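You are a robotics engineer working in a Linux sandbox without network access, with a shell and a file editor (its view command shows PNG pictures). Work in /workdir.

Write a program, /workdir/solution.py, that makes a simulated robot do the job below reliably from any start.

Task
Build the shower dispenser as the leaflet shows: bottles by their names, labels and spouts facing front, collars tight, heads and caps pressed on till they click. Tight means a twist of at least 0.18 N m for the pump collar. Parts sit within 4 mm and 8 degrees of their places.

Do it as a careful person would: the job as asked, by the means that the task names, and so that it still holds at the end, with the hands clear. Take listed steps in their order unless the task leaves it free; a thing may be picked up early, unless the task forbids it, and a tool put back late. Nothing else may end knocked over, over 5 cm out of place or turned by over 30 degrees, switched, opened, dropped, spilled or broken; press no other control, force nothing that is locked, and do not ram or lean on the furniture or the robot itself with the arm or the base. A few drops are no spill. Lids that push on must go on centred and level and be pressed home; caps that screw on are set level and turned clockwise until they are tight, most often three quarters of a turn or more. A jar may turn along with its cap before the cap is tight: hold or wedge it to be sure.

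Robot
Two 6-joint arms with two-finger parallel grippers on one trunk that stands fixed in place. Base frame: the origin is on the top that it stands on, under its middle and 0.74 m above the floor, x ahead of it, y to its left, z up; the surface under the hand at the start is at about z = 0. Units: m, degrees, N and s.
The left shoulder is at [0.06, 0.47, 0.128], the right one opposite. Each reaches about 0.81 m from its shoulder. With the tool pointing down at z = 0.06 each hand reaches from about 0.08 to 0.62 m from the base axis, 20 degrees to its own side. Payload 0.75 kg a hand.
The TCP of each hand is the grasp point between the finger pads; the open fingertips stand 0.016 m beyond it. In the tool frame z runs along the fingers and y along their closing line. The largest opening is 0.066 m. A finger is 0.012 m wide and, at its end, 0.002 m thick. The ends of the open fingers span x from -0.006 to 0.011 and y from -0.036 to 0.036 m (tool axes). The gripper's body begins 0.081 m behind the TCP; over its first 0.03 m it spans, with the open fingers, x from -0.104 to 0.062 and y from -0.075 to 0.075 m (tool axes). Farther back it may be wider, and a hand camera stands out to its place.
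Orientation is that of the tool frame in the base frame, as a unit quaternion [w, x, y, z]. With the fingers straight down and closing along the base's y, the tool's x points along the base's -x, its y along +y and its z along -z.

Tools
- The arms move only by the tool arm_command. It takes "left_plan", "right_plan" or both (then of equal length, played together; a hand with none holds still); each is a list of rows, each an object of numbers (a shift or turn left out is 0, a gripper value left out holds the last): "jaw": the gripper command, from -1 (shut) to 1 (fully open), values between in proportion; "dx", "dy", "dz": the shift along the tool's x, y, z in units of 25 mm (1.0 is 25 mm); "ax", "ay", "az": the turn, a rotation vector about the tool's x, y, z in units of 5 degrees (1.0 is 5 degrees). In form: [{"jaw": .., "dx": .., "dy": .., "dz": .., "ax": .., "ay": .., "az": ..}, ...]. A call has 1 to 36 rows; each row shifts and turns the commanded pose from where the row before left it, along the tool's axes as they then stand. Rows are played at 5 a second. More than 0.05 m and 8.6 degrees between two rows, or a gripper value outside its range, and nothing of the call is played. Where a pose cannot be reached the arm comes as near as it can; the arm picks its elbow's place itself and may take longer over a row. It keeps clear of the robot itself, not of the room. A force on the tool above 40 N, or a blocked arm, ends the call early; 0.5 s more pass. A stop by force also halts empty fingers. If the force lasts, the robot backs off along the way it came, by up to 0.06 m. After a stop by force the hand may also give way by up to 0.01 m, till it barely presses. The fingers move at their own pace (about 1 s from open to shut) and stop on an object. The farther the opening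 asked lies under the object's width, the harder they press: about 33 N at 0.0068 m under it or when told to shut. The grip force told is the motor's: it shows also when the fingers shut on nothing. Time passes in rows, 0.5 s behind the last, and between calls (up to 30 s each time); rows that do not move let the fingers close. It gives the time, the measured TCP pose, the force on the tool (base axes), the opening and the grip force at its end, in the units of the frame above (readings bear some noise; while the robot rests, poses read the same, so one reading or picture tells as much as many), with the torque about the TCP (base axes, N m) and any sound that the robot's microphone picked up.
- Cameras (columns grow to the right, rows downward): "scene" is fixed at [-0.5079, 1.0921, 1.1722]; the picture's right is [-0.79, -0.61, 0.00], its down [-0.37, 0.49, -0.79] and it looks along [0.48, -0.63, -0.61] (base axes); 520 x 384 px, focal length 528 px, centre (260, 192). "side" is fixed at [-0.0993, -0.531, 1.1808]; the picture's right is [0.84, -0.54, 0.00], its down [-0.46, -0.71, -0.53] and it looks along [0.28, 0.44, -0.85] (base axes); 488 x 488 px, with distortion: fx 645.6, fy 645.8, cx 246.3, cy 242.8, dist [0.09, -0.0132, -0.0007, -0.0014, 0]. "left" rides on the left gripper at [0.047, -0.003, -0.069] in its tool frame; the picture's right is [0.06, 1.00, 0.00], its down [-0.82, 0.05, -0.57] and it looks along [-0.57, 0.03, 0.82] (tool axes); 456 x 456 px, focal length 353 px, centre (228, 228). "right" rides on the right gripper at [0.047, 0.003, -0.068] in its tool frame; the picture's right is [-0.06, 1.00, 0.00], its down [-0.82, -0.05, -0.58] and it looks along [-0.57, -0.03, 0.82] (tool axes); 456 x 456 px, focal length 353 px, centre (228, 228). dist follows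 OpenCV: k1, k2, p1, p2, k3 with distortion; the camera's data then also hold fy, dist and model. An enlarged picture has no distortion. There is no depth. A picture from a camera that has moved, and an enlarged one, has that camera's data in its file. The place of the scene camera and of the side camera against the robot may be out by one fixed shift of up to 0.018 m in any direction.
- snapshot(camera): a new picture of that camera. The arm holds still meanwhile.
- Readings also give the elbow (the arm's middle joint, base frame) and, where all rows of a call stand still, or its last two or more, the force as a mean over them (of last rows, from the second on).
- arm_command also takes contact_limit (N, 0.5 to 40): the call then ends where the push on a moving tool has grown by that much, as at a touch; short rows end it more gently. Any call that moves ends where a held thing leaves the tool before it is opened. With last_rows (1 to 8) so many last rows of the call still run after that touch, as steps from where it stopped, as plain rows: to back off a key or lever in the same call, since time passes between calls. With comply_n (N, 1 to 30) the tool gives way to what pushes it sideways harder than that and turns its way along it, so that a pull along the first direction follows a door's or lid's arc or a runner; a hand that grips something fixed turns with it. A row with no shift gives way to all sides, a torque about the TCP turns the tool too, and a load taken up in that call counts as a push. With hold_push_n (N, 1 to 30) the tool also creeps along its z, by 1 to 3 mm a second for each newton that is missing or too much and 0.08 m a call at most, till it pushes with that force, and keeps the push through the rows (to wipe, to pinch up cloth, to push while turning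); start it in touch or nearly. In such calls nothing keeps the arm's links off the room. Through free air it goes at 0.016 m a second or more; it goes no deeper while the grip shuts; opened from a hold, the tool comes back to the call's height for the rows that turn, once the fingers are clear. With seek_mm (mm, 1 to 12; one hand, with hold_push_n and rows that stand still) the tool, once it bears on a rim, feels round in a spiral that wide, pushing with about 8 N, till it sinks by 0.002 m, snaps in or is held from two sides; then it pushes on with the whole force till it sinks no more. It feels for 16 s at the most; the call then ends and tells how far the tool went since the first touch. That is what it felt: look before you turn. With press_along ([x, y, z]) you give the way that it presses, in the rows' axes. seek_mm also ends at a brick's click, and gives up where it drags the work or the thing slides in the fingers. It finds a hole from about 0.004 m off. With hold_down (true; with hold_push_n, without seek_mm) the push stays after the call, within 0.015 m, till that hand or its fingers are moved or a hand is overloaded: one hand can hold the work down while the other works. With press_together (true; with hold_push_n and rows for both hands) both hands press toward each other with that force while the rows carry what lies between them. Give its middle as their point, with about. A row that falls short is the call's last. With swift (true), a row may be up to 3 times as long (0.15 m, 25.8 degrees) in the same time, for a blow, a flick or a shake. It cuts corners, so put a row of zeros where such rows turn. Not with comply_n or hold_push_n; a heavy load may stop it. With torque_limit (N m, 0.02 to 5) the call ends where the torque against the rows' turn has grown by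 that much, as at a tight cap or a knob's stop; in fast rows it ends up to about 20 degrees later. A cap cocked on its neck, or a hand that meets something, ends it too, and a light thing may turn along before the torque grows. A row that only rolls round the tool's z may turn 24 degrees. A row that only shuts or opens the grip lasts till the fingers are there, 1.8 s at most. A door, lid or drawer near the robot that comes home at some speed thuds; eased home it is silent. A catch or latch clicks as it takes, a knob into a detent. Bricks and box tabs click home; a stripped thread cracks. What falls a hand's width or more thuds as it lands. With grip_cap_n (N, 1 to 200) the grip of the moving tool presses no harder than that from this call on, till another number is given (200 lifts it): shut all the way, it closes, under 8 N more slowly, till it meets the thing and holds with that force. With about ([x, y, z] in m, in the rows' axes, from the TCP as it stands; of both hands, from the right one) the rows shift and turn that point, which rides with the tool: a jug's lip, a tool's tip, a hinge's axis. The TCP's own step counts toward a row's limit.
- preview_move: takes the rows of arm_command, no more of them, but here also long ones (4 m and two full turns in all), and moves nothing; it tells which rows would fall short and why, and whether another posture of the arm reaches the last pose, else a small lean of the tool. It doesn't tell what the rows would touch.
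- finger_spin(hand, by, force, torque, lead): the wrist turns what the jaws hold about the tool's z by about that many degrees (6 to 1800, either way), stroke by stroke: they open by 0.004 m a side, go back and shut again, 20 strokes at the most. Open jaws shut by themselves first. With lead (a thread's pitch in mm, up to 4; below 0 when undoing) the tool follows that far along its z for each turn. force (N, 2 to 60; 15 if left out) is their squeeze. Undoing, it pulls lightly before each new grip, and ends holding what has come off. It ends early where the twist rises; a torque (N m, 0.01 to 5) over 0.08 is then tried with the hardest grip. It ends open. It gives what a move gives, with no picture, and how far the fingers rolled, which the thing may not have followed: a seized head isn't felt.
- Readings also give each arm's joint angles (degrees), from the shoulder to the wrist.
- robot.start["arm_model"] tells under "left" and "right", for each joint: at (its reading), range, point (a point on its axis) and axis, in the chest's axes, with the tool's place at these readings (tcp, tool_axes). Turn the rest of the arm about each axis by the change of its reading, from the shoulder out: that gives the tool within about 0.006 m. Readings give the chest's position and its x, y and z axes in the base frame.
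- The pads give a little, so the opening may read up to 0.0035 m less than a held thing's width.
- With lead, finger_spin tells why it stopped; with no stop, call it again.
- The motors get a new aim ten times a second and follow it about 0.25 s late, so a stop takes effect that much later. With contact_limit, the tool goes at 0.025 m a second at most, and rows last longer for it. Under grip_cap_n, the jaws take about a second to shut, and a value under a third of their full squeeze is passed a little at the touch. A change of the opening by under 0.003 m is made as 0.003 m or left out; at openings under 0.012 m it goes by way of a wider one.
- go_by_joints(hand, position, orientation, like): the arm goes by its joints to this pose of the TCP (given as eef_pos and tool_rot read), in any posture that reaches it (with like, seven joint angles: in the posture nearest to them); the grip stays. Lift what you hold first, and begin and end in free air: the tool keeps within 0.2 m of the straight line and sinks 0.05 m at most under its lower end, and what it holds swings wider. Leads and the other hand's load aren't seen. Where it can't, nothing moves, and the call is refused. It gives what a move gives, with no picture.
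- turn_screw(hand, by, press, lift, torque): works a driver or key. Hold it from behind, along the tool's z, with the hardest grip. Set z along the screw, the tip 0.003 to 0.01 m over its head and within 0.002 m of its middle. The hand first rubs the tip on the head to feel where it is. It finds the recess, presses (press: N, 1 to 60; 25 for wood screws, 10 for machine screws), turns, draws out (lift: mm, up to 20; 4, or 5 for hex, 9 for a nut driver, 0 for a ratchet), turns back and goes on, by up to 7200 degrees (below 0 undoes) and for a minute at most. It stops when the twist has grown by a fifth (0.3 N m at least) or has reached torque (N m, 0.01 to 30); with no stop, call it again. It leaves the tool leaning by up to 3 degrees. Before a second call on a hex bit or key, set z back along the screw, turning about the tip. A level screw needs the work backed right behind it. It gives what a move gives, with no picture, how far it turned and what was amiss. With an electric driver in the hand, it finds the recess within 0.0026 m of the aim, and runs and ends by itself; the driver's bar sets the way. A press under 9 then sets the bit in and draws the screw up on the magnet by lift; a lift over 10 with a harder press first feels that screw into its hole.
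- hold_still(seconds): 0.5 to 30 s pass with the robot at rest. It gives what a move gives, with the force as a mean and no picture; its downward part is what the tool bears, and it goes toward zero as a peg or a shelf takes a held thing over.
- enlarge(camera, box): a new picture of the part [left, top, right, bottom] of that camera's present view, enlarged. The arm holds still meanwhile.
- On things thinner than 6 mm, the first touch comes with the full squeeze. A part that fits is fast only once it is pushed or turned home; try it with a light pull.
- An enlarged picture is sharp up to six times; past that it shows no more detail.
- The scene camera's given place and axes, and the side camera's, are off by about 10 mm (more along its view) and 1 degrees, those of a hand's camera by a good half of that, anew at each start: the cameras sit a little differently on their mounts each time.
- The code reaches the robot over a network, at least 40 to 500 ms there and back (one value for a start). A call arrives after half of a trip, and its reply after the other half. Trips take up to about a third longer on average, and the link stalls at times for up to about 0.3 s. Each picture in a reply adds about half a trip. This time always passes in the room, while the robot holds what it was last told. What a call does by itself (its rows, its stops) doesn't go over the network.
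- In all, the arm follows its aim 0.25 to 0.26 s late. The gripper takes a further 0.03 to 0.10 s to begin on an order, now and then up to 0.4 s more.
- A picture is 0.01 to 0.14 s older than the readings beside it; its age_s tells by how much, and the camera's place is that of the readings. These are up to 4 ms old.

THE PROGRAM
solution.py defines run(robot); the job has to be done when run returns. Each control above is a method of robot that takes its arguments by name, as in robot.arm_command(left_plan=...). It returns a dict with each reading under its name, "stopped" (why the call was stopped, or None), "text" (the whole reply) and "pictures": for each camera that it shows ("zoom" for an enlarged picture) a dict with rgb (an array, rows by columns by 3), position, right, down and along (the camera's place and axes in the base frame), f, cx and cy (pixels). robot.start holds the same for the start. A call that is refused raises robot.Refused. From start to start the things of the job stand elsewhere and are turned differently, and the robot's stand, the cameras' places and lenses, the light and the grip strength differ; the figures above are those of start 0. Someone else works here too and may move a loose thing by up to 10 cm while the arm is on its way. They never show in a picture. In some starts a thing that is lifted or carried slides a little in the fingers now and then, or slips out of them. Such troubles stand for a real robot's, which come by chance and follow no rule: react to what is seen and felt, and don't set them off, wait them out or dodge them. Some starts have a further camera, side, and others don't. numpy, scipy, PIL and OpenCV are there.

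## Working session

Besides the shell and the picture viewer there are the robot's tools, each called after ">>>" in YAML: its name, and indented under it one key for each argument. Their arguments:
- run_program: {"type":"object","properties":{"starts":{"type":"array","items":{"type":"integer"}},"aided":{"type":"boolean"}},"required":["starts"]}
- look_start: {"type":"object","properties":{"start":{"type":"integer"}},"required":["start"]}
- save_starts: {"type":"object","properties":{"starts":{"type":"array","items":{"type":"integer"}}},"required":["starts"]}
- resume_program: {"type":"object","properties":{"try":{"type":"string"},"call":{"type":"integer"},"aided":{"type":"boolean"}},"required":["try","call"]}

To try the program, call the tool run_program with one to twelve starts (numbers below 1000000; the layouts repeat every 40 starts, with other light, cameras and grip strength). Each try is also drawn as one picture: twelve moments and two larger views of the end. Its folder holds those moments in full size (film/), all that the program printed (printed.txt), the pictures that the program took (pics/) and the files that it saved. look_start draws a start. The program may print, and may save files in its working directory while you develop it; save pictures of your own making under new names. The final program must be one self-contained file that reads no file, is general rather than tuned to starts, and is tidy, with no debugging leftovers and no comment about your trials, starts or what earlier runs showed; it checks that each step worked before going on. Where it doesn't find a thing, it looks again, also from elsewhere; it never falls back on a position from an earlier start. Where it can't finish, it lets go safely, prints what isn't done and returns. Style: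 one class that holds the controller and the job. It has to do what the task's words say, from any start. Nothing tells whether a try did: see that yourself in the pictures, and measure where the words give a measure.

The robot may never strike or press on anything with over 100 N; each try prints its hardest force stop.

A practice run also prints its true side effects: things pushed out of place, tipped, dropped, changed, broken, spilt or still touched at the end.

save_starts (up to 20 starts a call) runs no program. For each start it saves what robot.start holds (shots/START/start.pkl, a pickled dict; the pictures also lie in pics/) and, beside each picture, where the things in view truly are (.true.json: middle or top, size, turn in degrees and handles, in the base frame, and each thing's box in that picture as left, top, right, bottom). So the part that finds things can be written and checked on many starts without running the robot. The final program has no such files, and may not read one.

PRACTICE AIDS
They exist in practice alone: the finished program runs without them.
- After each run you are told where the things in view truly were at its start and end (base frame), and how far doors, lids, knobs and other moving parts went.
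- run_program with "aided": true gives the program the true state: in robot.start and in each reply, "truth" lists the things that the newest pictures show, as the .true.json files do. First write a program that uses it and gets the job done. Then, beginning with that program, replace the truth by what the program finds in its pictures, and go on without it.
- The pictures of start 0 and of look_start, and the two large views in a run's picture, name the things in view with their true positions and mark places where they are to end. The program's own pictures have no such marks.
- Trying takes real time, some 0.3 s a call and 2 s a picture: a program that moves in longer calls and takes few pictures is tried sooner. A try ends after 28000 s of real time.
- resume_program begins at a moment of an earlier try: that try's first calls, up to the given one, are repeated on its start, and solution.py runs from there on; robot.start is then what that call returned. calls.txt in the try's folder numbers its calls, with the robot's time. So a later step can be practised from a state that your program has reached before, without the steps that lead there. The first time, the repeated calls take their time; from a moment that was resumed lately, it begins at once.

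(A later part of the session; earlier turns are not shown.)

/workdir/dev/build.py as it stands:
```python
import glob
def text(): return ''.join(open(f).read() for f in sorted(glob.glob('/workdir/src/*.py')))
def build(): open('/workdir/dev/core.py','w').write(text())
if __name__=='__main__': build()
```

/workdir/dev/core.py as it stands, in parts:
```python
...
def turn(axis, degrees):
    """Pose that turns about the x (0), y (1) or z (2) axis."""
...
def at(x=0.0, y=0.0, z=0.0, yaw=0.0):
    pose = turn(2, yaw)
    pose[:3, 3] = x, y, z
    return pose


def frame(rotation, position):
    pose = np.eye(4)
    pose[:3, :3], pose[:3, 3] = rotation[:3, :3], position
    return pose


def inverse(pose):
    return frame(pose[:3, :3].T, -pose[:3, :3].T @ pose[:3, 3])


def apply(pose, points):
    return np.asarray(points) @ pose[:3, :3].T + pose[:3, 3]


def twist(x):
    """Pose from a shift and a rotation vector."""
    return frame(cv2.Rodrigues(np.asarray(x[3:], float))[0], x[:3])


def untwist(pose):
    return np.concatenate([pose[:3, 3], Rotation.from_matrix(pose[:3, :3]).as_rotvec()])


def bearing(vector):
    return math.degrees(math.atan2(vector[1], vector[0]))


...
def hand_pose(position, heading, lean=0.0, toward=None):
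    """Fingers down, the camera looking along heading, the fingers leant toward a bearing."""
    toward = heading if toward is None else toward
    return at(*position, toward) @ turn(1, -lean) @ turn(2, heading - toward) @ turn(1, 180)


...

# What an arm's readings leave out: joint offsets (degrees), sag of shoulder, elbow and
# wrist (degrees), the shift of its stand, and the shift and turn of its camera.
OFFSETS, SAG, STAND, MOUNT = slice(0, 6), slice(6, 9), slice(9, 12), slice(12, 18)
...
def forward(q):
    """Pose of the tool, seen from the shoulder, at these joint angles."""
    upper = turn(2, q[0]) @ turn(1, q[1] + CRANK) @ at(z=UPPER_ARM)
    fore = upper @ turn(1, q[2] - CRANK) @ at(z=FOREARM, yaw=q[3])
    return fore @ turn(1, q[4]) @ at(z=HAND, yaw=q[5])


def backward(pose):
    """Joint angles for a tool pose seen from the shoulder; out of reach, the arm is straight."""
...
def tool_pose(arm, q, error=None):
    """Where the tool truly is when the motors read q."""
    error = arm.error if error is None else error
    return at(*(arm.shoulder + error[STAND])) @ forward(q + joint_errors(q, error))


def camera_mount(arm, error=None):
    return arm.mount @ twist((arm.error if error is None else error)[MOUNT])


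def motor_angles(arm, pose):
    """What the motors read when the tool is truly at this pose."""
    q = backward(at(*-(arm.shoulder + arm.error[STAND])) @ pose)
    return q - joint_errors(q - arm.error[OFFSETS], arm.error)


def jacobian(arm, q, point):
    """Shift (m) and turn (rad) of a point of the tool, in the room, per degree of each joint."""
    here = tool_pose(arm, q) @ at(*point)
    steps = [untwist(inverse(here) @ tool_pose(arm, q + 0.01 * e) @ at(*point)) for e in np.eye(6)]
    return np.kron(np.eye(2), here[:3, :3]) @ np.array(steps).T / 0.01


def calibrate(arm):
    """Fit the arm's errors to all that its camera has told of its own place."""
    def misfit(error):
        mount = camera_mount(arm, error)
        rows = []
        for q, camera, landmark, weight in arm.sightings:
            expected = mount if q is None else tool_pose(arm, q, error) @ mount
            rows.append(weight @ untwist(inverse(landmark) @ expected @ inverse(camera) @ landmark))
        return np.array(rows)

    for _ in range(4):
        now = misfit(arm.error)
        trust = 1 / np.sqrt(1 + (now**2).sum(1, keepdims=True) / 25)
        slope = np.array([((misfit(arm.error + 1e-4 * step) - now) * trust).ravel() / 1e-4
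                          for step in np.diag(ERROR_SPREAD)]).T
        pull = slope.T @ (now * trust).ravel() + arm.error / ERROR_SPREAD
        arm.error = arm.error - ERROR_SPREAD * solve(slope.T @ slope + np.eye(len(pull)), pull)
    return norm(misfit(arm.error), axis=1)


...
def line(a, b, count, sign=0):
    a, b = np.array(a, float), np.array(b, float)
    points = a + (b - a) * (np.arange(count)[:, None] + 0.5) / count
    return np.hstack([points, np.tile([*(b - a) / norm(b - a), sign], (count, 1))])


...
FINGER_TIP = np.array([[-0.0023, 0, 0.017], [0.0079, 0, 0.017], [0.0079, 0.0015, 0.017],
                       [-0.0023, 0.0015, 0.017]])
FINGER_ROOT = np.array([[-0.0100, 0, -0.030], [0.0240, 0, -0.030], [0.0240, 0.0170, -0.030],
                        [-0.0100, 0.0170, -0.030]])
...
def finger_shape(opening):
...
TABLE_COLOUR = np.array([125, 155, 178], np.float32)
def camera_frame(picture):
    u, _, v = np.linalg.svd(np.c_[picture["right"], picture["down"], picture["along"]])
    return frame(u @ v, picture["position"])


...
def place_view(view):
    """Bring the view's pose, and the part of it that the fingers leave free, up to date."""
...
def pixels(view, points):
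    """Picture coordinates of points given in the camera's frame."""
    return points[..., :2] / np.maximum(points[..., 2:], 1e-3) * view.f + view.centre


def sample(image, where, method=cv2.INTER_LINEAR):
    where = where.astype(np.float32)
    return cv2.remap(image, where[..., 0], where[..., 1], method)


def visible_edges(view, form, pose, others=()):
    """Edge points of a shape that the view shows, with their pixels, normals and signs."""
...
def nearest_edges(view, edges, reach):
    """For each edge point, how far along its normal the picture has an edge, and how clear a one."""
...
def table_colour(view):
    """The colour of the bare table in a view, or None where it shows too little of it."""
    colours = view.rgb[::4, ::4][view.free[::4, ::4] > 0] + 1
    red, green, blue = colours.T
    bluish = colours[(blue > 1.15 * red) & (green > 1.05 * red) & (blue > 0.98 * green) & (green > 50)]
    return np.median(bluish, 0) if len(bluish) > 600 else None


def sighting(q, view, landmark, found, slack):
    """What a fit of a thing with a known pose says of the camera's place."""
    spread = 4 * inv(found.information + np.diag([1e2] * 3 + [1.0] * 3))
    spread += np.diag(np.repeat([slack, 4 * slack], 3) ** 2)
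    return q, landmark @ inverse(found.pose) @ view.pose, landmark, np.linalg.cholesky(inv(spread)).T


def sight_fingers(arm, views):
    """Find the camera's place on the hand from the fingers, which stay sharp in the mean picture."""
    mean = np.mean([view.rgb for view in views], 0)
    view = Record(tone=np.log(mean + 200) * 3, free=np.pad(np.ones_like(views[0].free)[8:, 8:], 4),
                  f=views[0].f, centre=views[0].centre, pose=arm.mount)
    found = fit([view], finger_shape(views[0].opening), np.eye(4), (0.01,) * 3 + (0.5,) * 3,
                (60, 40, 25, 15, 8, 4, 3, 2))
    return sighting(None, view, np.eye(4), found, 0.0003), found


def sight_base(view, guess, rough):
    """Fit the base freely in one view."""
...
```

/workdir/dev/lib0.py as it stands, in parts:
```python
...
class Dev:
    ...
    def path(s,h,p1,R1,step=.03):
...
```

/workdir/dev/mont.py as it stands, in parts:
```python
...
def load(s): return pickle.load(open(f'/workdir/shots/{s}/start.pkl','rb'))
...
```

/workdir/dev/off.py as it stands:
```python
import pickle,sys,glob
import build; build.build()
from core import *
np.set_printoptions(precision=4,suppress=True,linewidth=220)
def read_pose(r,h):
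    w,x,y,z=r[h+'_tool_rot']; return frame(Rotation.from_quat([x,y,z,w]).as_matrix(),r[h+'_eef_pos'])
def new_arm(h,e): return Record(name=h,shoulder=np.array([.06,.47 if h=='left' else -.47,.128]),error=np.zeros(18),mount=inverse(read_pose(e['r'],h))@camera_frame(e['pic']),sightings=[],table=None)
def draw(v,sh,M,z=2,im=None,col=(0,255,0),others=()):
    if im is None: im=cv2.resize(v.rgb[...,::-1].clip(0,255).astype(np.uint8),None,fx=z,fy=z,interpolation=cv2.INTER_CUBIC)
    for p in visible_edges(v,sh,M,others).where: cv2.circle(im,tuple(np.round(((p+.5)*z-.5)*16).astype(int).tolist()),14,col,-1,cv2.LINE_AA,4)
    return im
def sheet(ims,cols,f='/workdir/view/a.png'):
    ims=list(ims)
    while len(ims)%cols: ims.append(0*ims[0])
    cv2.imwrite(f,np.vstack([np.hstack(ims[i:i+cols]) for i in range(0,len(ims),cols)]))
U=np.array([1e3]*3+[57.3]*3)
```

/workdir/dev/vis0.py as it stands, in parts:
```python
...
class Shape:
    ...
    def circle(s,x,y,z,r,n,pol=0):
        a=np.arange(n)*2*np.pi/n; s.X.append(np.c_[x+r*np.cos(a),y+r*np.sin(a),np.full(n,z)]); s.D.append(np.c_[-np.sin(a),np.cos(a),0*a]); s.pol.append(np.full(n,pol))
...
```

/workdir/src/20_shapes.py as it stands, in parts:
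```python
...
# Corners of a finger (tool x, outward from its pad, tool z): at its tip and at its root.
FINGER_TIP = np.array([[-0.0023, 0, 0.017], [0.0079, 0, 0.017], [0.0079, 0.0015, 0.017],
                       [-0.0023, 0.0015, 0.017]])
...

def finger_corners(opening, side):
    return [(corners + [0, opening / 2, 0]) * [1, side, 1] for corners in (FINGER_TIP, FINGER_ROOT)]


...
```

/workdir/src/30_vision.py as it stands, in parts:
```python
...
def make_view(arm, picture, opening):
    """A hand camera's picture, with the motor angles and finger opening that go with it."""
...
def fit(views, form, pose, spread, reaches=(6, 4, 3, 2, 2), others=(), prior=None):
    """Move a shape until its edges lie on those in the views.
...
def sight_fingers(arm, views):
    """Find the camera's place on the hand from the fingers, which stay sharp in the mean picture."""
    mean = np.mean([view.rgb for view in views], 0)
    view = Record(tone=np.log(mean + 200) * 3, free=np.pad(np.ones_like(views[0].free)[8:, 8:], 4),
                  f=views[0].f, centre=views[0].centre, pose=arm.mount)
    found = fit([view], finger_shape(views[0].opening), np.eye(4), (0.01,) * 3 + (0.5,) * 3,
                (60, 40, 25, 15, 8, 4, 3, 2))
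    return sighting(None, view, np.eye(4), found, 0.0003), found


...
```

View /workdir/view/a.png

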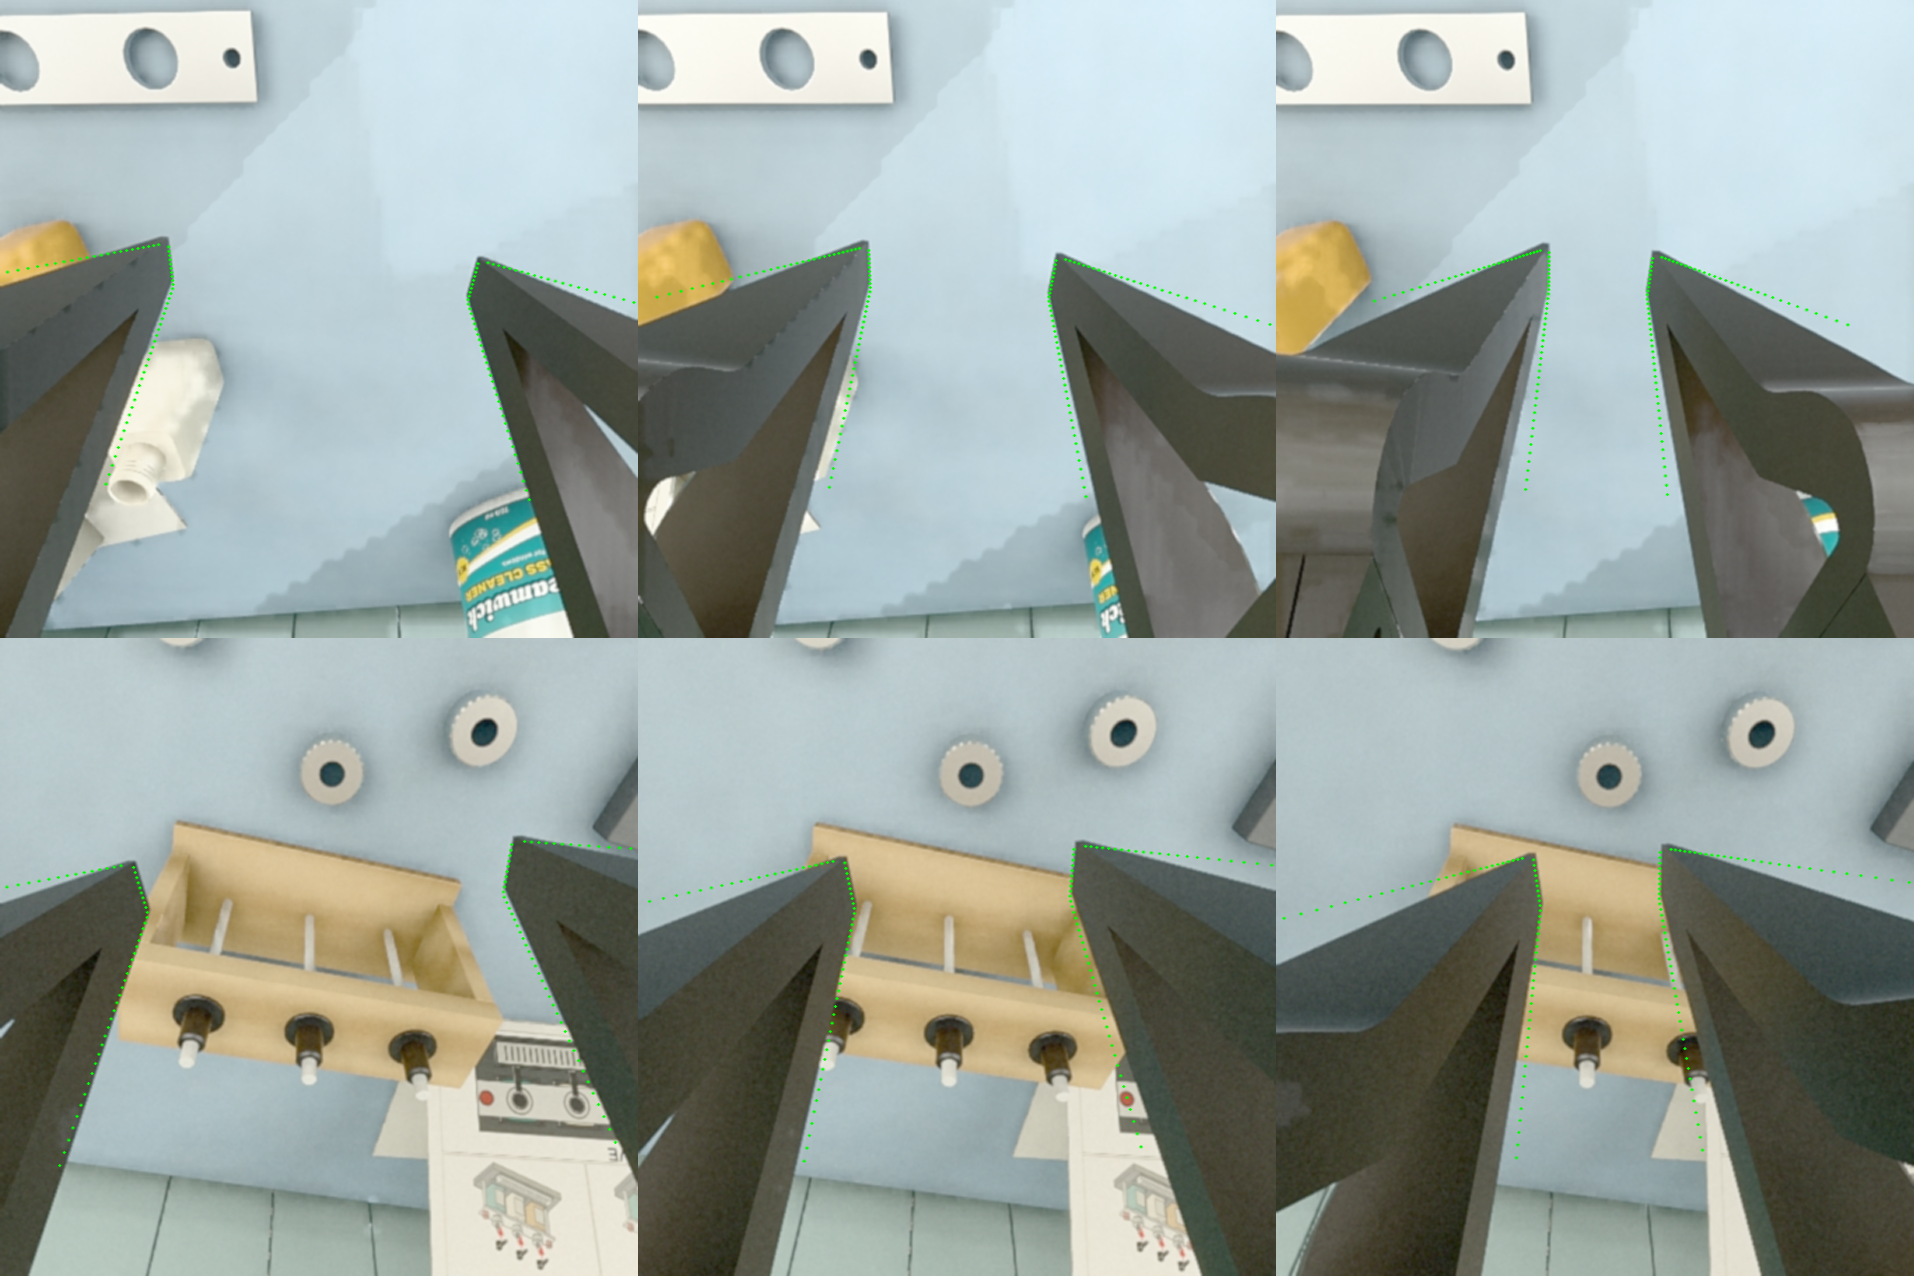

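```bash
cd /workdir; cat > dev/b2.py <<'E'
from off import *
import core
from scipy.optimize import least_squares
C=pickle.load(open('dev/cal.pkl','rb'))
K=list(C)
def setp(p):
    p=p*1e-3
    core.FINGER_TIP[:]=[[p[0],p[1],p[2]],[p[3],p[1],p[2]],[p[3],p[4],p[2]],[p[0],p[4],p[2]]]
    core.FINGER_ROOT[:]=[[p[5],p[6],-.03],[p[7],p[6],-.03],[p[7],p[8],-.03],[p[5],p[8],-.03]]
p=np.array([-2.3,0,17,7.9,1.5,-10,2,22,14.]); x=np.r_[p,np.zeros(6*len(K))]
def mount(i,x): return camera_mount(C[K[i]][0])@twist(x[9+6*i:15+6*i]/U)
for reach in(30,20,10,5,3,3):
    setp(x[:9]); obs=[]
    for i,k in enumerate(K):
        for v in C[k][1]:
            v.pose=mount(i,x); v.free[:]=1; e=visible_edges(v,finger_shape(v.opening),np.eye(4)); g,c=nearest_edges(v,e,reach)
            obs.append((i,v,e.index[c>.9],(e.where+e.normal*g[:,None])[c>.9],e.normal[c>.9]))
    def res(x):
        setp(x[:9]); R=[]; F={}
        for i,v,ix,uv,n in obs:
            if v.opening not in F: F[v.opening]=finger_shape(v.opening).edges
            R.append(((pixels(v,apply(inverse(mount(i,x)),F[v.opening][ix,:3]))-uv)*n).sum(1))
        r=np.concatenate(R); s=reach*.3; r=np.sign(r)*s*np.sqrt(np.log1p((r/s)**2))
        return np.r_[r*.3,x[9:]/np.tile([.7,.7,1,.1,.1,.1],len(K))]
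    o=least_squares(res,x,max_nfev=8); x=o.x; print(reach,x[:9].round(2),np.median(abs(o.fun))/.3)
print(x[9:].reshape(-1,6).round(2)); print([[v.opening for v in C[k][1]] for k in K])
setp(x[:9]); ims=[]
for i in(0,7):
    for v in C[K[i]][1]:
        v.pose=mount(i,x); v.rgb=(v.rgb/255)**.5*255
        ims.append(draw(v,finger_shape(v.opening),np.eye(4),z=1.4))
sheet(ims,3)
E
time python dev/b2.py
```

```text
30 [ -1.1   -0.07  16.09   8.53   2.27 -17.03   4.29  18.88  20.3 ] 0.2678783809124816
20 [ -1.13  -0.07  16.23   8.53   2.07 -18.4    4.72  17.8   22.23] 0.2488364666697029
10 [ -1.11  -0.09  16.18   8.54   2.08 -18.41   4.73  17.69  22.45] 0.24296986066635376
5 [ -1.08  -0.1   16.18   8.53   2.08 -18.39   4.73  17.68  22.48] 0.2394469405706394
3 [ -1.1   -0.1   16.28   8.53   2.   -18.33   4.7   17.66  22.54] 0.23535856877877334
3 [ -1.11  -0.09  16.33   8.52   1.97 -18.31   4.69  17.67  22.53] 0.23316610809932994
[[ 0.13  0.8  -0.83 -0.02  0.02 -0.07]
 [-0.37  0.5  -1.07 -0.01 -0.01  0.06]
 [-4.76  1.44  3.55 -0.04 -0.16 -0.06]
 [-0.31  0.19 -0.07  0.   -0.03 -0.04]
 [-0.03 -0.72  1.47  0.02  0.01 -0.11]
 [-0.18 -0.15 -1.97 -0.    0.    0.02]
 [ 0.2  -0.52 -0.6   0.02  0.02 -0.02]
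 [ 0.16 -0.1  -0.62  0.01 -0.02  0.12]
 [-0.04 -0.62  0.2   0.01 -0.01 -0.01]
 [-0.45 -0.92  0.79  0.03 -0.03  0.05]
 [ 0.07 -0.4  -0.18  0.01  0.01  0.11]
 [ 0.21  0.35 -0.95 -0.   -0.01  0.08]]
[[0.066, 0.04, 0.0221], [0.066, 0.04, 0.0221], [0.0661, 0.0399, 0.022], [0.0661, 0.0399, 0.022], [0.066, 0.04, 0.022], [0.066, 0.04, 0.022], [0.066, 0.04, 0.022], [0.066, 0.04, 0.022], [0.0659, 0.0401, 0.022], [0.0659, 0.0401, 0.022], [0.066, 0.04, 0.0221], [0.066, 0.04, 0.0221]]
real	0m9.988s
user	0m14.060s
sys	0m0.257s
```

View /workdir/view/a.png

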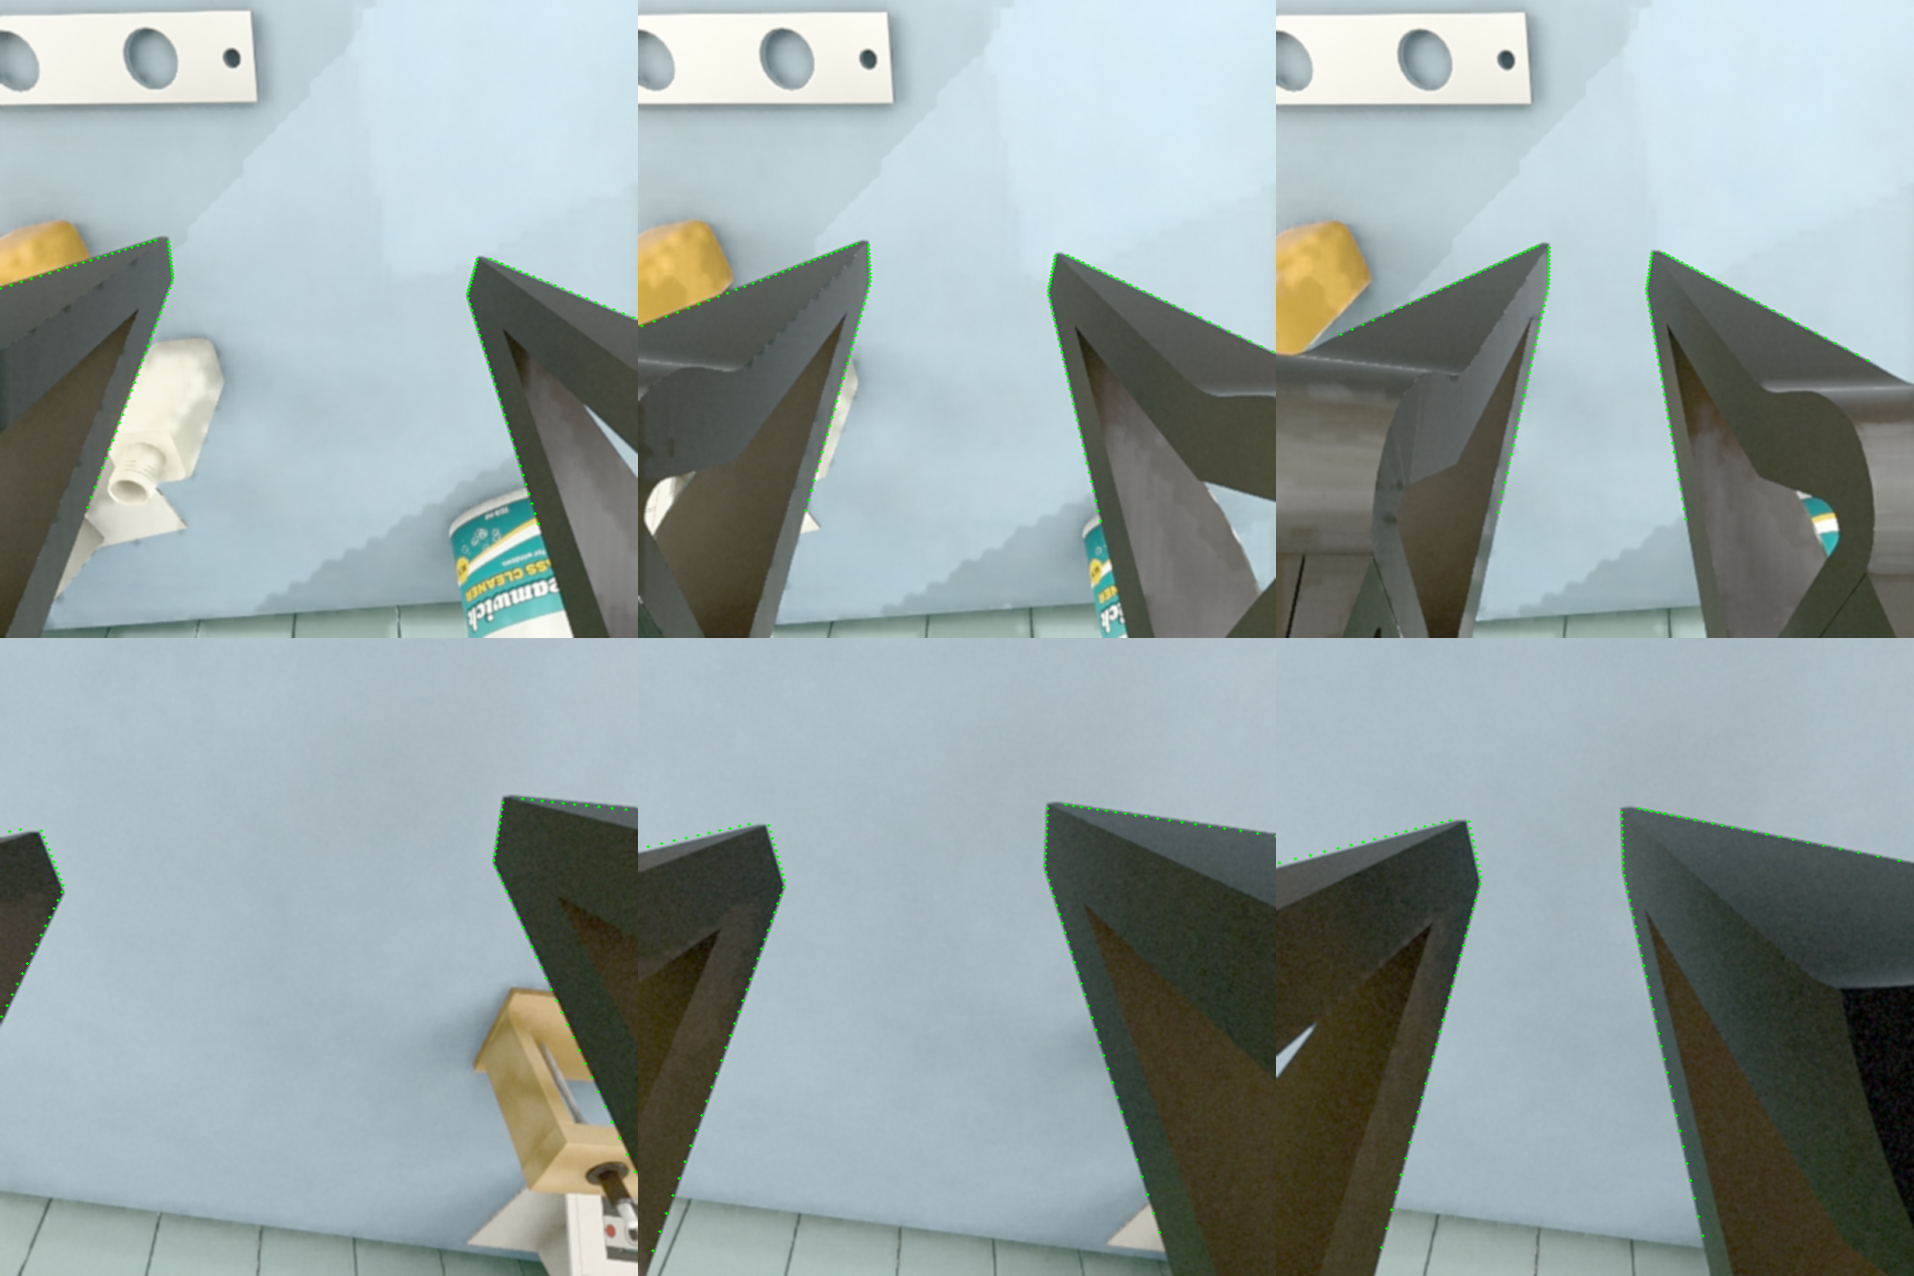

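```bash
cd /workdir; python - <<'E'
import re
s=open('src/20_shapes.py').read()
a=s.index('FINGER_TIP = '); b=s.index('\n\ndef finger_corners')
s=s[:a]+'''FINGER_TIP = np.array([[-0.0011, -0.0001, 0.0163], [0.0085, -0.0001, 0.0163],
                       [0.0085, 0.002, 0.0163], [-0.0011, 0.002, 0.0163]])
FINGER_ROOT = np.array([[-0.0183, 0.0047, -0.03], [0.0177, 0.0047, -0.03],
                        [0.0177, 0.0225, -0.03], [-0.0183, 0.0225, -0.03]])
'''+s[b:]
open('src/20_shapes.py','w').write(s)
s=open('src/30_vision.py').read()
s=s.replace('''    found = fit([view], finger_shape(views[0].opening), np.eye(4), (0.01,) * 3 + (0.5,) * 3,
                (60, 40, 25, 15, 8, 4, 3, 2))
''','''    form = finger_shape(views[0].opening)
    found = max((fit([view], form, at(*arm.mount[:3, 2] * farther), (0.01,) * 3 + (0.3,) * 3,
                     (50, 30, 15, 8, 4, 3), prior=np.eye(4))
                 for farther in np.arange(-0.03, 0.031, 0.01)), key=lambda f: f.quality * f.count)
''')
open('src/30_vision.py','w').write(s)
E
cat > dev/b3.py <<'E'
from off import *
C=pickle.load(open('dev/cal.pkl','rb'))
for run in sorted(glob.glob('runs/008_*')):
    L=pickle.load(open(run+'/log.pkl','rb'))
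    for h in('left','right'):
        E=[e for e in L if e['cam']==h]; arm=new_arm(h,E[0]); V=[make_view(arm,e['pic'],e['r'][h+'_gripper_width']) for e in E]
        for W in(V[:5],V[12:13]):
            s,f=sight_fingers(arm,W); arm.sightings=[s]; calibrate(arm)
            print(run[-7:],h,'%.2f'%f.quality,f.count,((arm.error-C[run,h][0].error)[MOUNT]*U).round(1),end=' ')
        print()
E
python dev/b3.py; head -12 runs/008_start1/calls.txt | cut -c1-200; python - <<'E'
import pickle
s=pickle.load(open('/workdir/shots/3/start.pkl','rb')); print(s.keys()); print({k:v for k,v in s['pictures']['left'].items() if k!='rgb'})
E
```

```text
_start1 left 1.00 120 [-0.1  0.7 -1.3 -0.3  0.1 -0.3] _start1 left 0.99 136 [ 0.1  0.8 -1.2 -0.2  0.  -0.2] 
_start1 right 1.00 105 [ 0.1  0.9 -1.4  0.2 -0.3  0.1] _start1 right 0.97 121 [ 0.   0.9 -1.4  0.2 -0.3  0.1] 
start16 left 1.00 98 [-5.   0.9  4.4 -0.3 -0.2 -0.6] start16 left 1.00 120 [-4.7  0.7  4.7 -0.5 -0.3 -0.7] 
start16 right 1.00 119 [-0.3  0.6 -1.   0.  -0.1 -0.2] start16 right 1.00 134 [-0.3  0.3  0.   0.  -0.1 -0.1] 
_start2 left 1.00 110 [-0.4 -0.6  1.2  0.   0.2 -0.4] _start2 left 1.00 126 [-0.5 -0.7  1.4  0.1  0.3 -0.4] 
_start2 right 1.00 110 [ 0.   0.  -2.4  0.  -0.1  0. ] _start2 right 1.00 126 [ 0.1 -0.  -2.4 -0.  -0.1  0.1] 
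start23 left 1.00 108 [ 0.7 -0.7 -0.9 -0.2 -0.3 -0. ] start23 left 0.99 124 [ 0.7 -0.6 -0.9 -0.1 -0.3 -0. ] 
start23 right 1.00 71 [ 0.8 -0.4 -0.7 -0.2 -0.5  0.6] start23 right 1.00 108 [ 0.9 -0.3 -0.7 -0.1 -0.6  0.6] 
start30 left 1.00 95 [ 0.  -0.4  0.   0.1 -0.1 -0. ] start30 left 1.00 115 [ 0.1 -0.4 -0.2  0.1 -0.1 -0. ] 
start30 right 1.00 112 [-0.3 -0.7  0.8  0.1 -0.1  0.1] start30 right 1.00 128 [-0.3 -0.7  0.4  0.1 -0.1  0.1] 
_start7 left 1.00 106 [ 0.4 -0.2 -0.6  0.  -0.1  0.4] _start7 left 1.00 121 [ 0.4 -0.3 -0.4  0.  -0.1  0.3] 
_start7 right 1.00 99 [ 0.4  0.3 -1.2 -0.2 -0.1  0.2] _start7 right 0.98 119 [ 0.4  0.4 -1.2 -0.1 -0.1  0.2] 
1 1.2 s arm_command
2 2.6 s arm_command
3 2.7 s snapshot
4 4.6 s arm_command
5 4.7 s snapshot
6 6.5 s arm_command
7 6.6 s snapshot
8 8.5 s arm_command
9 8.6 s snapshot
10 10.5 s arm_command
11 10.6 s snapshot
12 15.2 s arm_command
dict_keys(['stopped', 'text', 'time', 'left_eef_pos', 'left_tool_rot', 'left_ft_force', 'left_ft_torque', 'left_gripper_width', 'left_gripper_force', 'left_joint angles', 'left_elbow', 'right_eef_pos', 'right_tool_rot', 'right_ft_force', 'right_ft_torque', 'right_gripper_width', 'right_gripper_force', 'right_joint angles', 'right_elbow', 'chest position', 'chest axes', 'pictures', 'arm_model'])
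{'position': array([0.3053, 0.044 , 0.2967]), 'right': array([-0.0571,  0.9983,  0.0126]), 'down': array([0.8219, 0.0399, 0.5682]), 'along': array([ 0.5667,  0.0429, -0.8228]), 'f': 353.2, 'cx': 228.0, 'cy': 228.0, 'age_s': 0.024}
```

```bash
cd /workdir; python - <<'E'
s=open('src/10_geometry.py').read()
s=s.replace('''def calibrate(arm):
    """Fit the arm's errors to all that its camera has told of its own place."""''','''def calibrate(arm, base):
    """Fit the arm's errors to its camera's sightings of the base and of its own fingers."""''')
s=s.replace('''        for q, camera, landmark, weight in arm.sightings:
            expected = mount if q is None else tool_pose(arm, q, error) @ mount
            rows.append(weight @ untwist(inverse(landmark) @ expected @ inverse(camera) @ landmark))
''','''        for q, seen, weight in arm.sightings:
            camera = mount if q is None else inverse(base) @ tool_pose(arm, q, error) @ mount
            rows.append(weight @ untwist(camera @ seen))
''')
s=s.replace('''def jacobian(arm''','''def within_reach(q):
    return bool((q > LOWEST).all() and (q < HIGHEST).all())


def read_pose(reading, name):
    w, x, y, z = reading[name + "_tool_rot"]
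    return frame(Rotation.from_quat([x, y, z, w]).as_matrix(), reading[name + "_eef_pos"])


def jacobian(arm''')
s=s.replace('''
# What an arm's readings''','''LOWEST = np.array([-150, -85, 32, -130, 14, -168])
HIGHEST = np.array([150, 66, 170, 130, 122, 168])

# What an arm's readings''')
open('src/10_geometry.py','w').write(s)
s=open('src/30_vision.py').read()
s=s.replace('''def sighting(q, view, landmark, found, slack):
    """What a fit of a thing with a known pose says of the camera's place."""''','''def sighting(q, view, found, slack=0.0003):
    """A fitted pose in the camera's frame, with its weight."""''')
s=s.replace("return q, landmark @ inverse(found.pose) @ view.pose, landmark, np","return q, inverse(view.pose) @ found.pose, np")
s=s.replace("return sighting(None, view, np.eye(4), found, 0.0003), found","return sighting(None, view, found, 0.0005)")
s+='''
def spot_base(views):
    """Where the dark grey base is, roughly, and the view that shows it best."""
    xs, ys = np.arange(0.1, 0.45, 0.004), np.arange(-0.35, 0.35, 0.004)
    grid = np.stack([*np.meshgrid(xs, ys, indexing="ij"), np.full((len(xs), len(ys)), 0.02)], -1)
    best = []
    for view in views:
        tone = np.log((view.rgb + 5) / (table_colour(view) + 5))
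        warmth = tone[..., 0] - tone[..., 2]
        grey = ((warmth > 0.17) & (warmth < 0.8) & (tone[..., 1] < -0.3)).astype(np.float32)
        above = sample((grey - 0.5) * view.free, pixels(view, apply(inverse(view.pose), grid)))
        score = cv2.blur(above, (62, 29)) - 0.78 * cv2.blur(above, (72, 39))
        x, y, _ = grid[np.unravel_index(score.argmax(), score.shape)]
        best.append((score.max(), at(x + 0.02, y), view))
    return max(best, key=lambda item: item[0])[1:]

'''
s=s.replace('''view, or None where it shows too little of it."""''','''view; it tells the view's light."""''').replace("if len(bluish) > 600 else None","if len(bluish) > 600 else TABLE_COLOUR")
open('src/30_vision.py','w').write(s)
E
cat > src/35_motion.py <<'E'

# ------------------------------------------------------------------ motion

OPEN = 0.066
FRICTION = np.array([0.12, 0.7, 0.3, 0.07, 0.17, 0.1])  # degrees that each joint trails its command


def make_arm(name, start):
    side = 1 if name == "left" else -1
    pose = read_pose(start, name)
    arm = Record(name=name, side=side, shoulder=np.array([0.06, 0.47 * side, 0.128]),
                 mount=inverse(pose) @ camera_frame(start["pictures"][name]), error=np.zeros(18),
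                 sightings=[], direction=np.zeros(6), bias=np.zeros(6), opening=OPEN, held=None)
    arm.q = arm.command = backward(at(*-arm.shoulder) @ pose)
    return arm


def outlook(arm, inward, radius, height, lean=0.0):
    """Posture with the arm swung inward by so many degrees and the hand looking outward."""
    swing = -arm.side * inward
    return backward(turn(2, swing) @ hand_pose((radius, 0, height - arm.shoulder[2]), 0, lean))


def straight(arm, start, end):
    """Postures that take the tool along a line."""
    step = untwist(inverse(start) @ end)
    count = 2 + int(norm(step[:3]) / 0.02)
    return [motor_angles(arm, start @ twist(step * t)) for t in np.linspace(0, 1, count)[1:]]


def paced(way, speed):
    """One posture per row along a way, easing in and out."""
    way = np.array(way)
    steps = np.diff(way, axis=0)
    effort = []
    for q, step in zip(way, steps):
        rates = [untwist(inverse(forward(q + t * step)) @ forward(q + (t + 0.01) * step)) * 100
                 for t in (0, 0.5, 1)]
        effort.append(max(max(norm(rate[:3]) * 5 / speed, norm(rate[3:]) / 0.11) for rate in rates))
    marks = np.cumsum([0] + effort)
    count = int(marks[-1]) + 2
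    pace = np.r_[0.5, np.ones(count - 2), 0.5]
    return np.array([np.interp(np.cumsum(pace) * marks[-1] / pace.sum(), marks, joint)
                     for joint in way.T]).T


def row(start, end):
    step = untwist(inverse(forward(start)) @ forward(end))
    values = np.r_[step[:3] / 0.025, np.degrees(step[3:]) / 5]
    return dict(zip(("dx", "dy", "dz", "ax", "ay", "az"), values.tolist()))


def gaze(arm, target, roll, lean, distance, lowest, aim=27):
    """A posture from which the camera sees target, aim degrees off the line of the fingers."""
    toward = bearing(target - arm.shoulder)
    sight = arm.mount[:3, 3] + distance * turn(1, -aim)[:3, 2]
    for more in range(0, 70, 3):
        pose = hand_pose(target, toward + roll, lean + more, toward) @ at(*-sight)
        pose[2, 3] = max(pose[2, 3], lowest)
        if within_reach(motor_angles(arm, pose)):
            return motor_angles(arm, pose)
    return None

E
cat > src/40_job.py <<'E'

class Builder:
    def __init__(self, robot):
        self.robot = robot
        self.reading = robot.start
        self.arms = [make_arm(name, robot.start) for name in ("left", "right")]
        self.base = np.eye(4)
        self.views = []

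    def send(self, arm, rows, **options):
        for first in range(0, len(rows), 36):
            plan = {arm.name + "_plan": rows[first:first + 36]}
            self.note(self.robot.arm_command(**plan, **options))
            if self.reading["stopped"]:
                print("stopped:", self.reading["stopped"])
                arm.command = arm.q
                return False
        return True

    def note(self, reading):
        self.reading = reading
        for arm in self.arms:
            arm.q = backward(at(*-arm.shoulder) @ read_pose(reading, arm.name))
            arm.opening = reading[arm.name + "_gripper_width"]

    def follow(self, arm, way, speed=0.17, rest=1, learn=True, **options):
        rows, last = [], arm.q
        for q in paced([arm.q, *way], speed):
            moved = abs(q - last) > 0.03
            arm.direction = np.where(moved, np.sign(q - last), arm.direction)
            last = np.where(moved, q, last)
            command = q + arm.bias + arm.direction * FRICTION
            rows.append(row(arm.command, command))
            arm.command = command
        done = self.send(arm, rows + [{"dz": 0.0}] * rest, **options)
        if done and learn:
            arm.bias = arm.command - arm.q - arm.direction * FRICTION
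        return done

    def set_jaw(self, arm, opening, **options):
        self.send(arm, [{"jaw": float(np.clip(2 * opening / OPEN - 1, -1, 1))}], **options)

    def look(self, arm):
        picture = self.robot.snapshot(camera=arm.name)["pictures"][arm.name]
        return make_view(arm, picture, arm.opening)

    def look_from(self, arm, postures):
        views = []
        for q in postures:
            if q is not None:
                self.follow(arm, [q])
                views.append(self.look(arm))
        return views

    def survey(self, arm):
        views = self.look_from(arm, [outlook(arm, inward, 0.18, 0.3) for inward in (-10, 25, 60, 95)]
                               + [outlook(arm, inward, 0.33, 0.3) for inward in (85, 65)])
        arm.sightings = [sight_fingers(arm, views)]
        calibrate(arm, self.base)
        guess, view = spot_base([place_view(view) for view in views[-2:]])
        if arm is self.arms[0]:
            self.base = guess
        target = guess[:3, 3] + [-0.02, 0, 0.02]
        close = self.look_from(arm, [
            gaze(arm, target, arm.side * roll, lean, distance, 0.2)
            for roll, lean, distance in ((150, 20, 0.33), (80, 10, 0.33), (0, 0, 0.31),
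                                         (0, 25, 0.4), (-80, 10, 0.33), (-155, 35, 0.36))])
        for rough, batch in ((True, [view] + close), (False, views + close)):
            fits = [sight_base(view, spot_base([view])[0] if rough else self.base, rough) for view in batch]
            arm.sightings[1:] = [sighting(view.q, view, found) for view, found in zip(batch, fits)
                                 if found.quality > 0.55 and found.count > 130]
            calibrate(arm, self.base)
            if arm is self.arms[0]:
                self.base = at(*-arm.error[STAND][:2]) @ self.base
            misfit = calibrate(arm, self.base)
            print(arm.name, np.round([f.quality for f in fits], 2), misfit.round(1))
            for view in views + close:
                place_view(view)
        self.views += views + close
        self.views += self.look_from(arm, [outlook(arm, inward, 0.31, 0.3) for inward in (42, 20, -2)])
        self.park(arm)

    def park(self, arm):
        self.follow(arm, [outlook(arm, 15, 0.2, 0.28)], rest=0)

    def prepare(self):
        self.park(self.arms[1])
        for arm in self.arms:
            self.survey(arm)
E
cat > dev/rig.py <<'E'
"""development harness: call counting, checkpoints, logging"""
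import pickle, sys, os, glob, time
import build; build.build()
from core import *
import core
np.set_printoptions(precision=4,suppress=True,linewidth=220)
U=np.array([1e3]*3+[57.3]*3)
class Proxy:
    def __init__(s,robot,n=0): s.r=robot; s.n=n; s.start=robot.start; s.Refused=robot.Refused; s.truth=robot.start.get('truth'); s.log=[]
    def __getattr__(s,k):
        f=getattr(s.r,k)
        def g(**kw):
            r=f(**kw); s.n+=1
            if r.get('truth'): s.truth=r['truth']
            if r.get('pictures'): s.pic=list(r['pictures'].values())[0]
            return r
        return g
def slim(v): return dict(arm=v.arm.name,pic=v.pic,opening=v.opening,tag=getattr(v,'tag',''),truth=v.truth,n=v.n)
def fat(job,d):
    v=make_view([a for a in job.arms if a.name==d['arm']][0],d['pic'],d['opening']); v.pic=d['pic']; v.tag=d['tag']; v.truth=d['truth']; v.n=d['n']; return v
class Rig(Builder):
    tag=''
    def __init__(s,robot):
        super().__init__(Proxy(robot)); s.shots=[]
    def keep(s,v):
        v.pic=s.robot.pic; v.tag=s.tag; v.truth=s.robot.truth; v.n=s.robot.n; s.shots.append(slim(v)); return v
    def look(s,arm): return s.keep(super().look(arm))
    def zoom(s,arm,box):
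        s.robot.enlarge(camera=arm.name,box=[int(b) for b in box]); return s.keep(make_view(arm,s.robot.pic,arm.opening))
    def save(s,name):
        d={k:v for k,v in s.__dict__.items() if k not in('robot','views','shots')}; d['views']=[slim(v) for v in s.views]; d['n']=s.robot.n
        d['reading']={k:v for k,v in s.reading.items() if k!='pictures'}
        pickle.dump(d,open(name+'.ck','wb')); print('CHECKPOINT',name,'call',s.robot.n,'t',s.reading['time'])
    def dump(s): pickle.dump(s.shots,open('shots.pkl','wb')); s.save('end')
    def tool(s,arm): return tool_pose(arm,arm.q)
    def show(s,arm,tag='',goal=None):
        r=s.reading; h=arm.name; T=s.tool(arm)
        e=(T[:3,3]*1e3).round(1) if goal is None else np.r_[(T[:3,3]-goal[:3,3])*1e3,untwist(T@inverse(goal))[3:]*57.3].round(1)
        extra={k:v for k,v in r.items() if not k.startswith(('left_','right_','chest')) and k not in('text','time','truth','pictures') and v and 'joints allow' not in k}
        print(tag,'#%d'%s.robot.n,e,'F',r[h+'_ft_force'],r[h+'_ft_torque'],'w',r[h+'_gripper_width'],r[h+'_gripper_force'],extra or '')
def load(f,robot=None):
    d=pickle.load(open(f,'rb')); s=Rig.__new__(Rig); s.__dict__.update(d); s.shots=[]
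    s.views=[fat(s,v) for v in d['views']]
    if robot: s.robot=Proxy(robot,d['n'])
    return s
def shots(job,run): return [fat(job,d) for d in pickle.load(open(run+'/shots.pkl','rb'))]
def draw(v,sh,M,z=2,im=None,col=(0,255,0),others=(),gamma=1):
    if im is None: im=cv2.resize((255*(v.pic['rgb'][...,::-1]/255.)**gamma).astype(np.uint8),None,fx=z,fy=z,interpolation=cv2.INTER_CUBIC)
    if sh is not None:
        for p in visible_edges(v,sh,M,others).where: cv2.circle(im,tuple(np.round(((p+.5)*z-.5)*16).astype(int).tolist()),14,col,-1,cv2.LINE_AA,4)
    return im
def sheet(ims,cols,f='/workdir/view/a.png'):
    ims=list(ims)
    while len(ims)%cols: ims.append(0*ims[0])
    cv2.imwrite(f,np.vstack([np.hstack(ims[i:i+cols]) for i in range(0,len(ims),cols)]))
E
cat > dev/e1.py <<'E'
from rig import *
def run(robot):
    j=Rig(robot)
    try:
        j.prepare(); j.save('cal')
        T={}
        for v in j.views:
            for t in v.truth or []:
                if 'size' in t: T[t['name'],tuple(t['centre'])]=t
        L,R=j.arms
        for arm,names in((L,['drip grid','lock bar','shampoo dispenser bottle','conditioner dispenser bottle']),(R,['lock cap','pump head','pump collar','soap pump'])):
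            for n in names:
                t=min((t for t in T.values() if t['name']==n),key=lambda t:norm(t['centre'][:2]-arm.shoulder[:2])); c=np.array(t['centre']); c[2]=max(c[2],2*c[2]-.025)
                for roll,lean,dist in((0,0,.17),(0,35,.2)) if 'bottle' in n or n=='soap pump' else ((0,0,.16),(0,20,.2)):
                    q=gaze(arm,c,roll,lean,dist,.09,aim=20 if lean==0 else 32)
                    P=tool_pose(arm,q); up=motor_angles(arm,at(z=max(0,.2-P[2,3]))@P)
                    j.follow(arm,[up,q]); j.tag=n; v=j.look(arm); u=pixels(v,apply(inverse(v.pose),c)); r=110 if t['size'][0]>.04 else 70
                    u=u.clip(r,456-r); j.tag=n+' zoom'; z=j.zoom(arm,[*(u-r),*(u+r)]); j.follow(arm,[up],rest=0)
            j.park(arm)
        print({k:v for k,v in z.pic.items() if k!='rgb'},z.rgb.shape,{k:x for k,x in v.pic.items() if k!='rgb'},u,r)
    finally: j.dump()
E
cat > solution.py <<'E'
import sys; sys.path.insert(0,'/workdir/dev')
from e1 import run
E
cd dev; python -c "import e1"
```

```text
(no output)
```

>>> run_program:
  starts: [1]
  aided: true

```text
start 1: the program ran to its end; ended at 192 s after 130 calls; force stops 0; side effects: none; picture: runs/009_start1/film.png
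truly, at the start (base frame, m): lock bar middle [0.198, 0.236, 0.004], turned -102.0 degrees; drip grid middle [0.051, 0.223, 0.007], turned -77.0 degrees; shampoo dispenser bottle middle [0.304, 0.199, 0.056], turned 89.0 degrees; soap pump middle [0.38, -0.314, 0.074], turned -87.0 degrees; conditioner dispenser bottle middle [0.401, 0.252, 0.056], turned -5.0 degrees; soap pump middle [0.383, -0.364, 0.074], turned -87.0 degrees; shower gel dispenser bottle middle [0.321, 0.123, 0.056], turned -110.0 degrees; soap pump middle [0.385, -0.414, 0.074], turned -87.0 degrees; pump collar middle [0.257, -0.312, 0.008], turned -71.0 degrees; pump head middle [0.095, -0.275, 0.009], turned -112.0 degrees; pump collar middle [0.296, -0.376, 0.008], turned -103.0 degrees; pump head middle [0.171, -0.286, 0.009], turned -85.0 degrees; pump collar middle [0.247, -0.46, 0.008], turned -118.0 degrees; pump head middle [0.189, -0.365, 0.009], turned 144.0 degrees; lock cap middle [0.11, -0.068, 0.008], turned -63.0 degrees; lock cap middle [0.07, -0.157, 0.008], turned -33.0 degrees
truly, at the end (base frame, m): lock bar middle [0.198, 0.236, 0.004], turned -102.0 degrees; drip grid middle [0.051, 0.223, 0.007], turned -77.0 degrees; shampoo dispenser bottle middle [0.304, 0.199, 0.056], turned 89.0 degrees; soap pump middle [0.38, -0.314, 0.074], turned -87.0 degrees; conditioner dispenser bottle middle [0.401, 0.252, 0.056], turned -5.0 degrees; soap pump middle [0.383, -0.364, 0.074], turned -87.0 degrees; shower gel dispenser bottle middle [0.321, 0.123, 0.056], turned -110.0 degrees; soap pump middle [0.385, -0.414, 0.074], turned -87.0 degrees; pump collar middle [0.257, -0.312, 0.008], turned -71.0 degrees; pump head middle [0.095, -0.275, 0.009], turned -112.0 degrees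; pump collar middle [0.296, -0.376, 0.008], turned -103.0 degrees; pump head middle [0.171, -0.286, 0.009], turned -85.0 degrees; pump collar middle [0.247, -0.46, 0.008], turned -118.0 degrees; pump head middle [0.189, -0.365, 0.009], turned 144.0 degrees; lock cap middle [0.11, -0.068, 0.008], turned -63.0 degrees; lock cap middle [0.07, -0.157, 0.008], turned -33.0 degrees
left [0.9  0.93 0.78 0.88 0.85 0.52 0.78] [0.9 1.1 1.7 1.1 1.7 2.6 1.3]
left [0.   0.   0.84 0.81 0.81 0.89 0.93 0.79 0.88 0.85 0.71 0.77] [0.8 1.6 1.6 0.8 2.1 1.8 2.  1.6 2.8 1.9 1.3]
right [0.91 0.93 0.82 0.92 0.74 0.69 0.93] [1.2 1.3 0.7 0.9 0.6 1.2 1.9 1.3]
right [0.   0.93 0.87 0.83 0.91 0.91 0.93 0.82 0.92 0.74 0.69 0.93] [1.3 1.  0.8 1.1 0.7 1.1 0.7 1.2 2.  1.5]
CHECKPOINT cal call 64 t 114.7
{'position': array([ 0.2154, -0.4426,  0.1997]), 'right': array([-0.1228,  0.9921,  0.0282]), 'down': array([0.3486, 0.0165, 0.9371]), 'along': array([ 0.9292,  0.125 , -0.3478]), 'f': 1150.5, 'cx': 182.4, 'cy': 289.9, 'age_s': 0.024} (456, 456, 3) {'position': array([ 0.2154, -0.4426,  0.1997]), 'right': array([-0.1228,  0.9921,  0.0282]), 'down': array([0.3485, 0.0165, 0.9372]), 'along': array([ 0.9293,  0.125 , -0.3477]), 'f': 353.2, 'cx': 228.0, 'cy': 228.0, 'age_s': 0.041} [242.4026 209.035 ] 70
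CHECKPOINT end call 130 t 192.1
```

```bash
cd /workdir/dev; python - <<'E'
from rig import *
run='../runs/009_start1'; j=load(run+'/end.ck'); V=shots(j,run)
sheet([draw(v,None,None,z=1,gamma=.8) for v in V if 'zoom' in v.tag],4)
E
```

```text
(no output)
```

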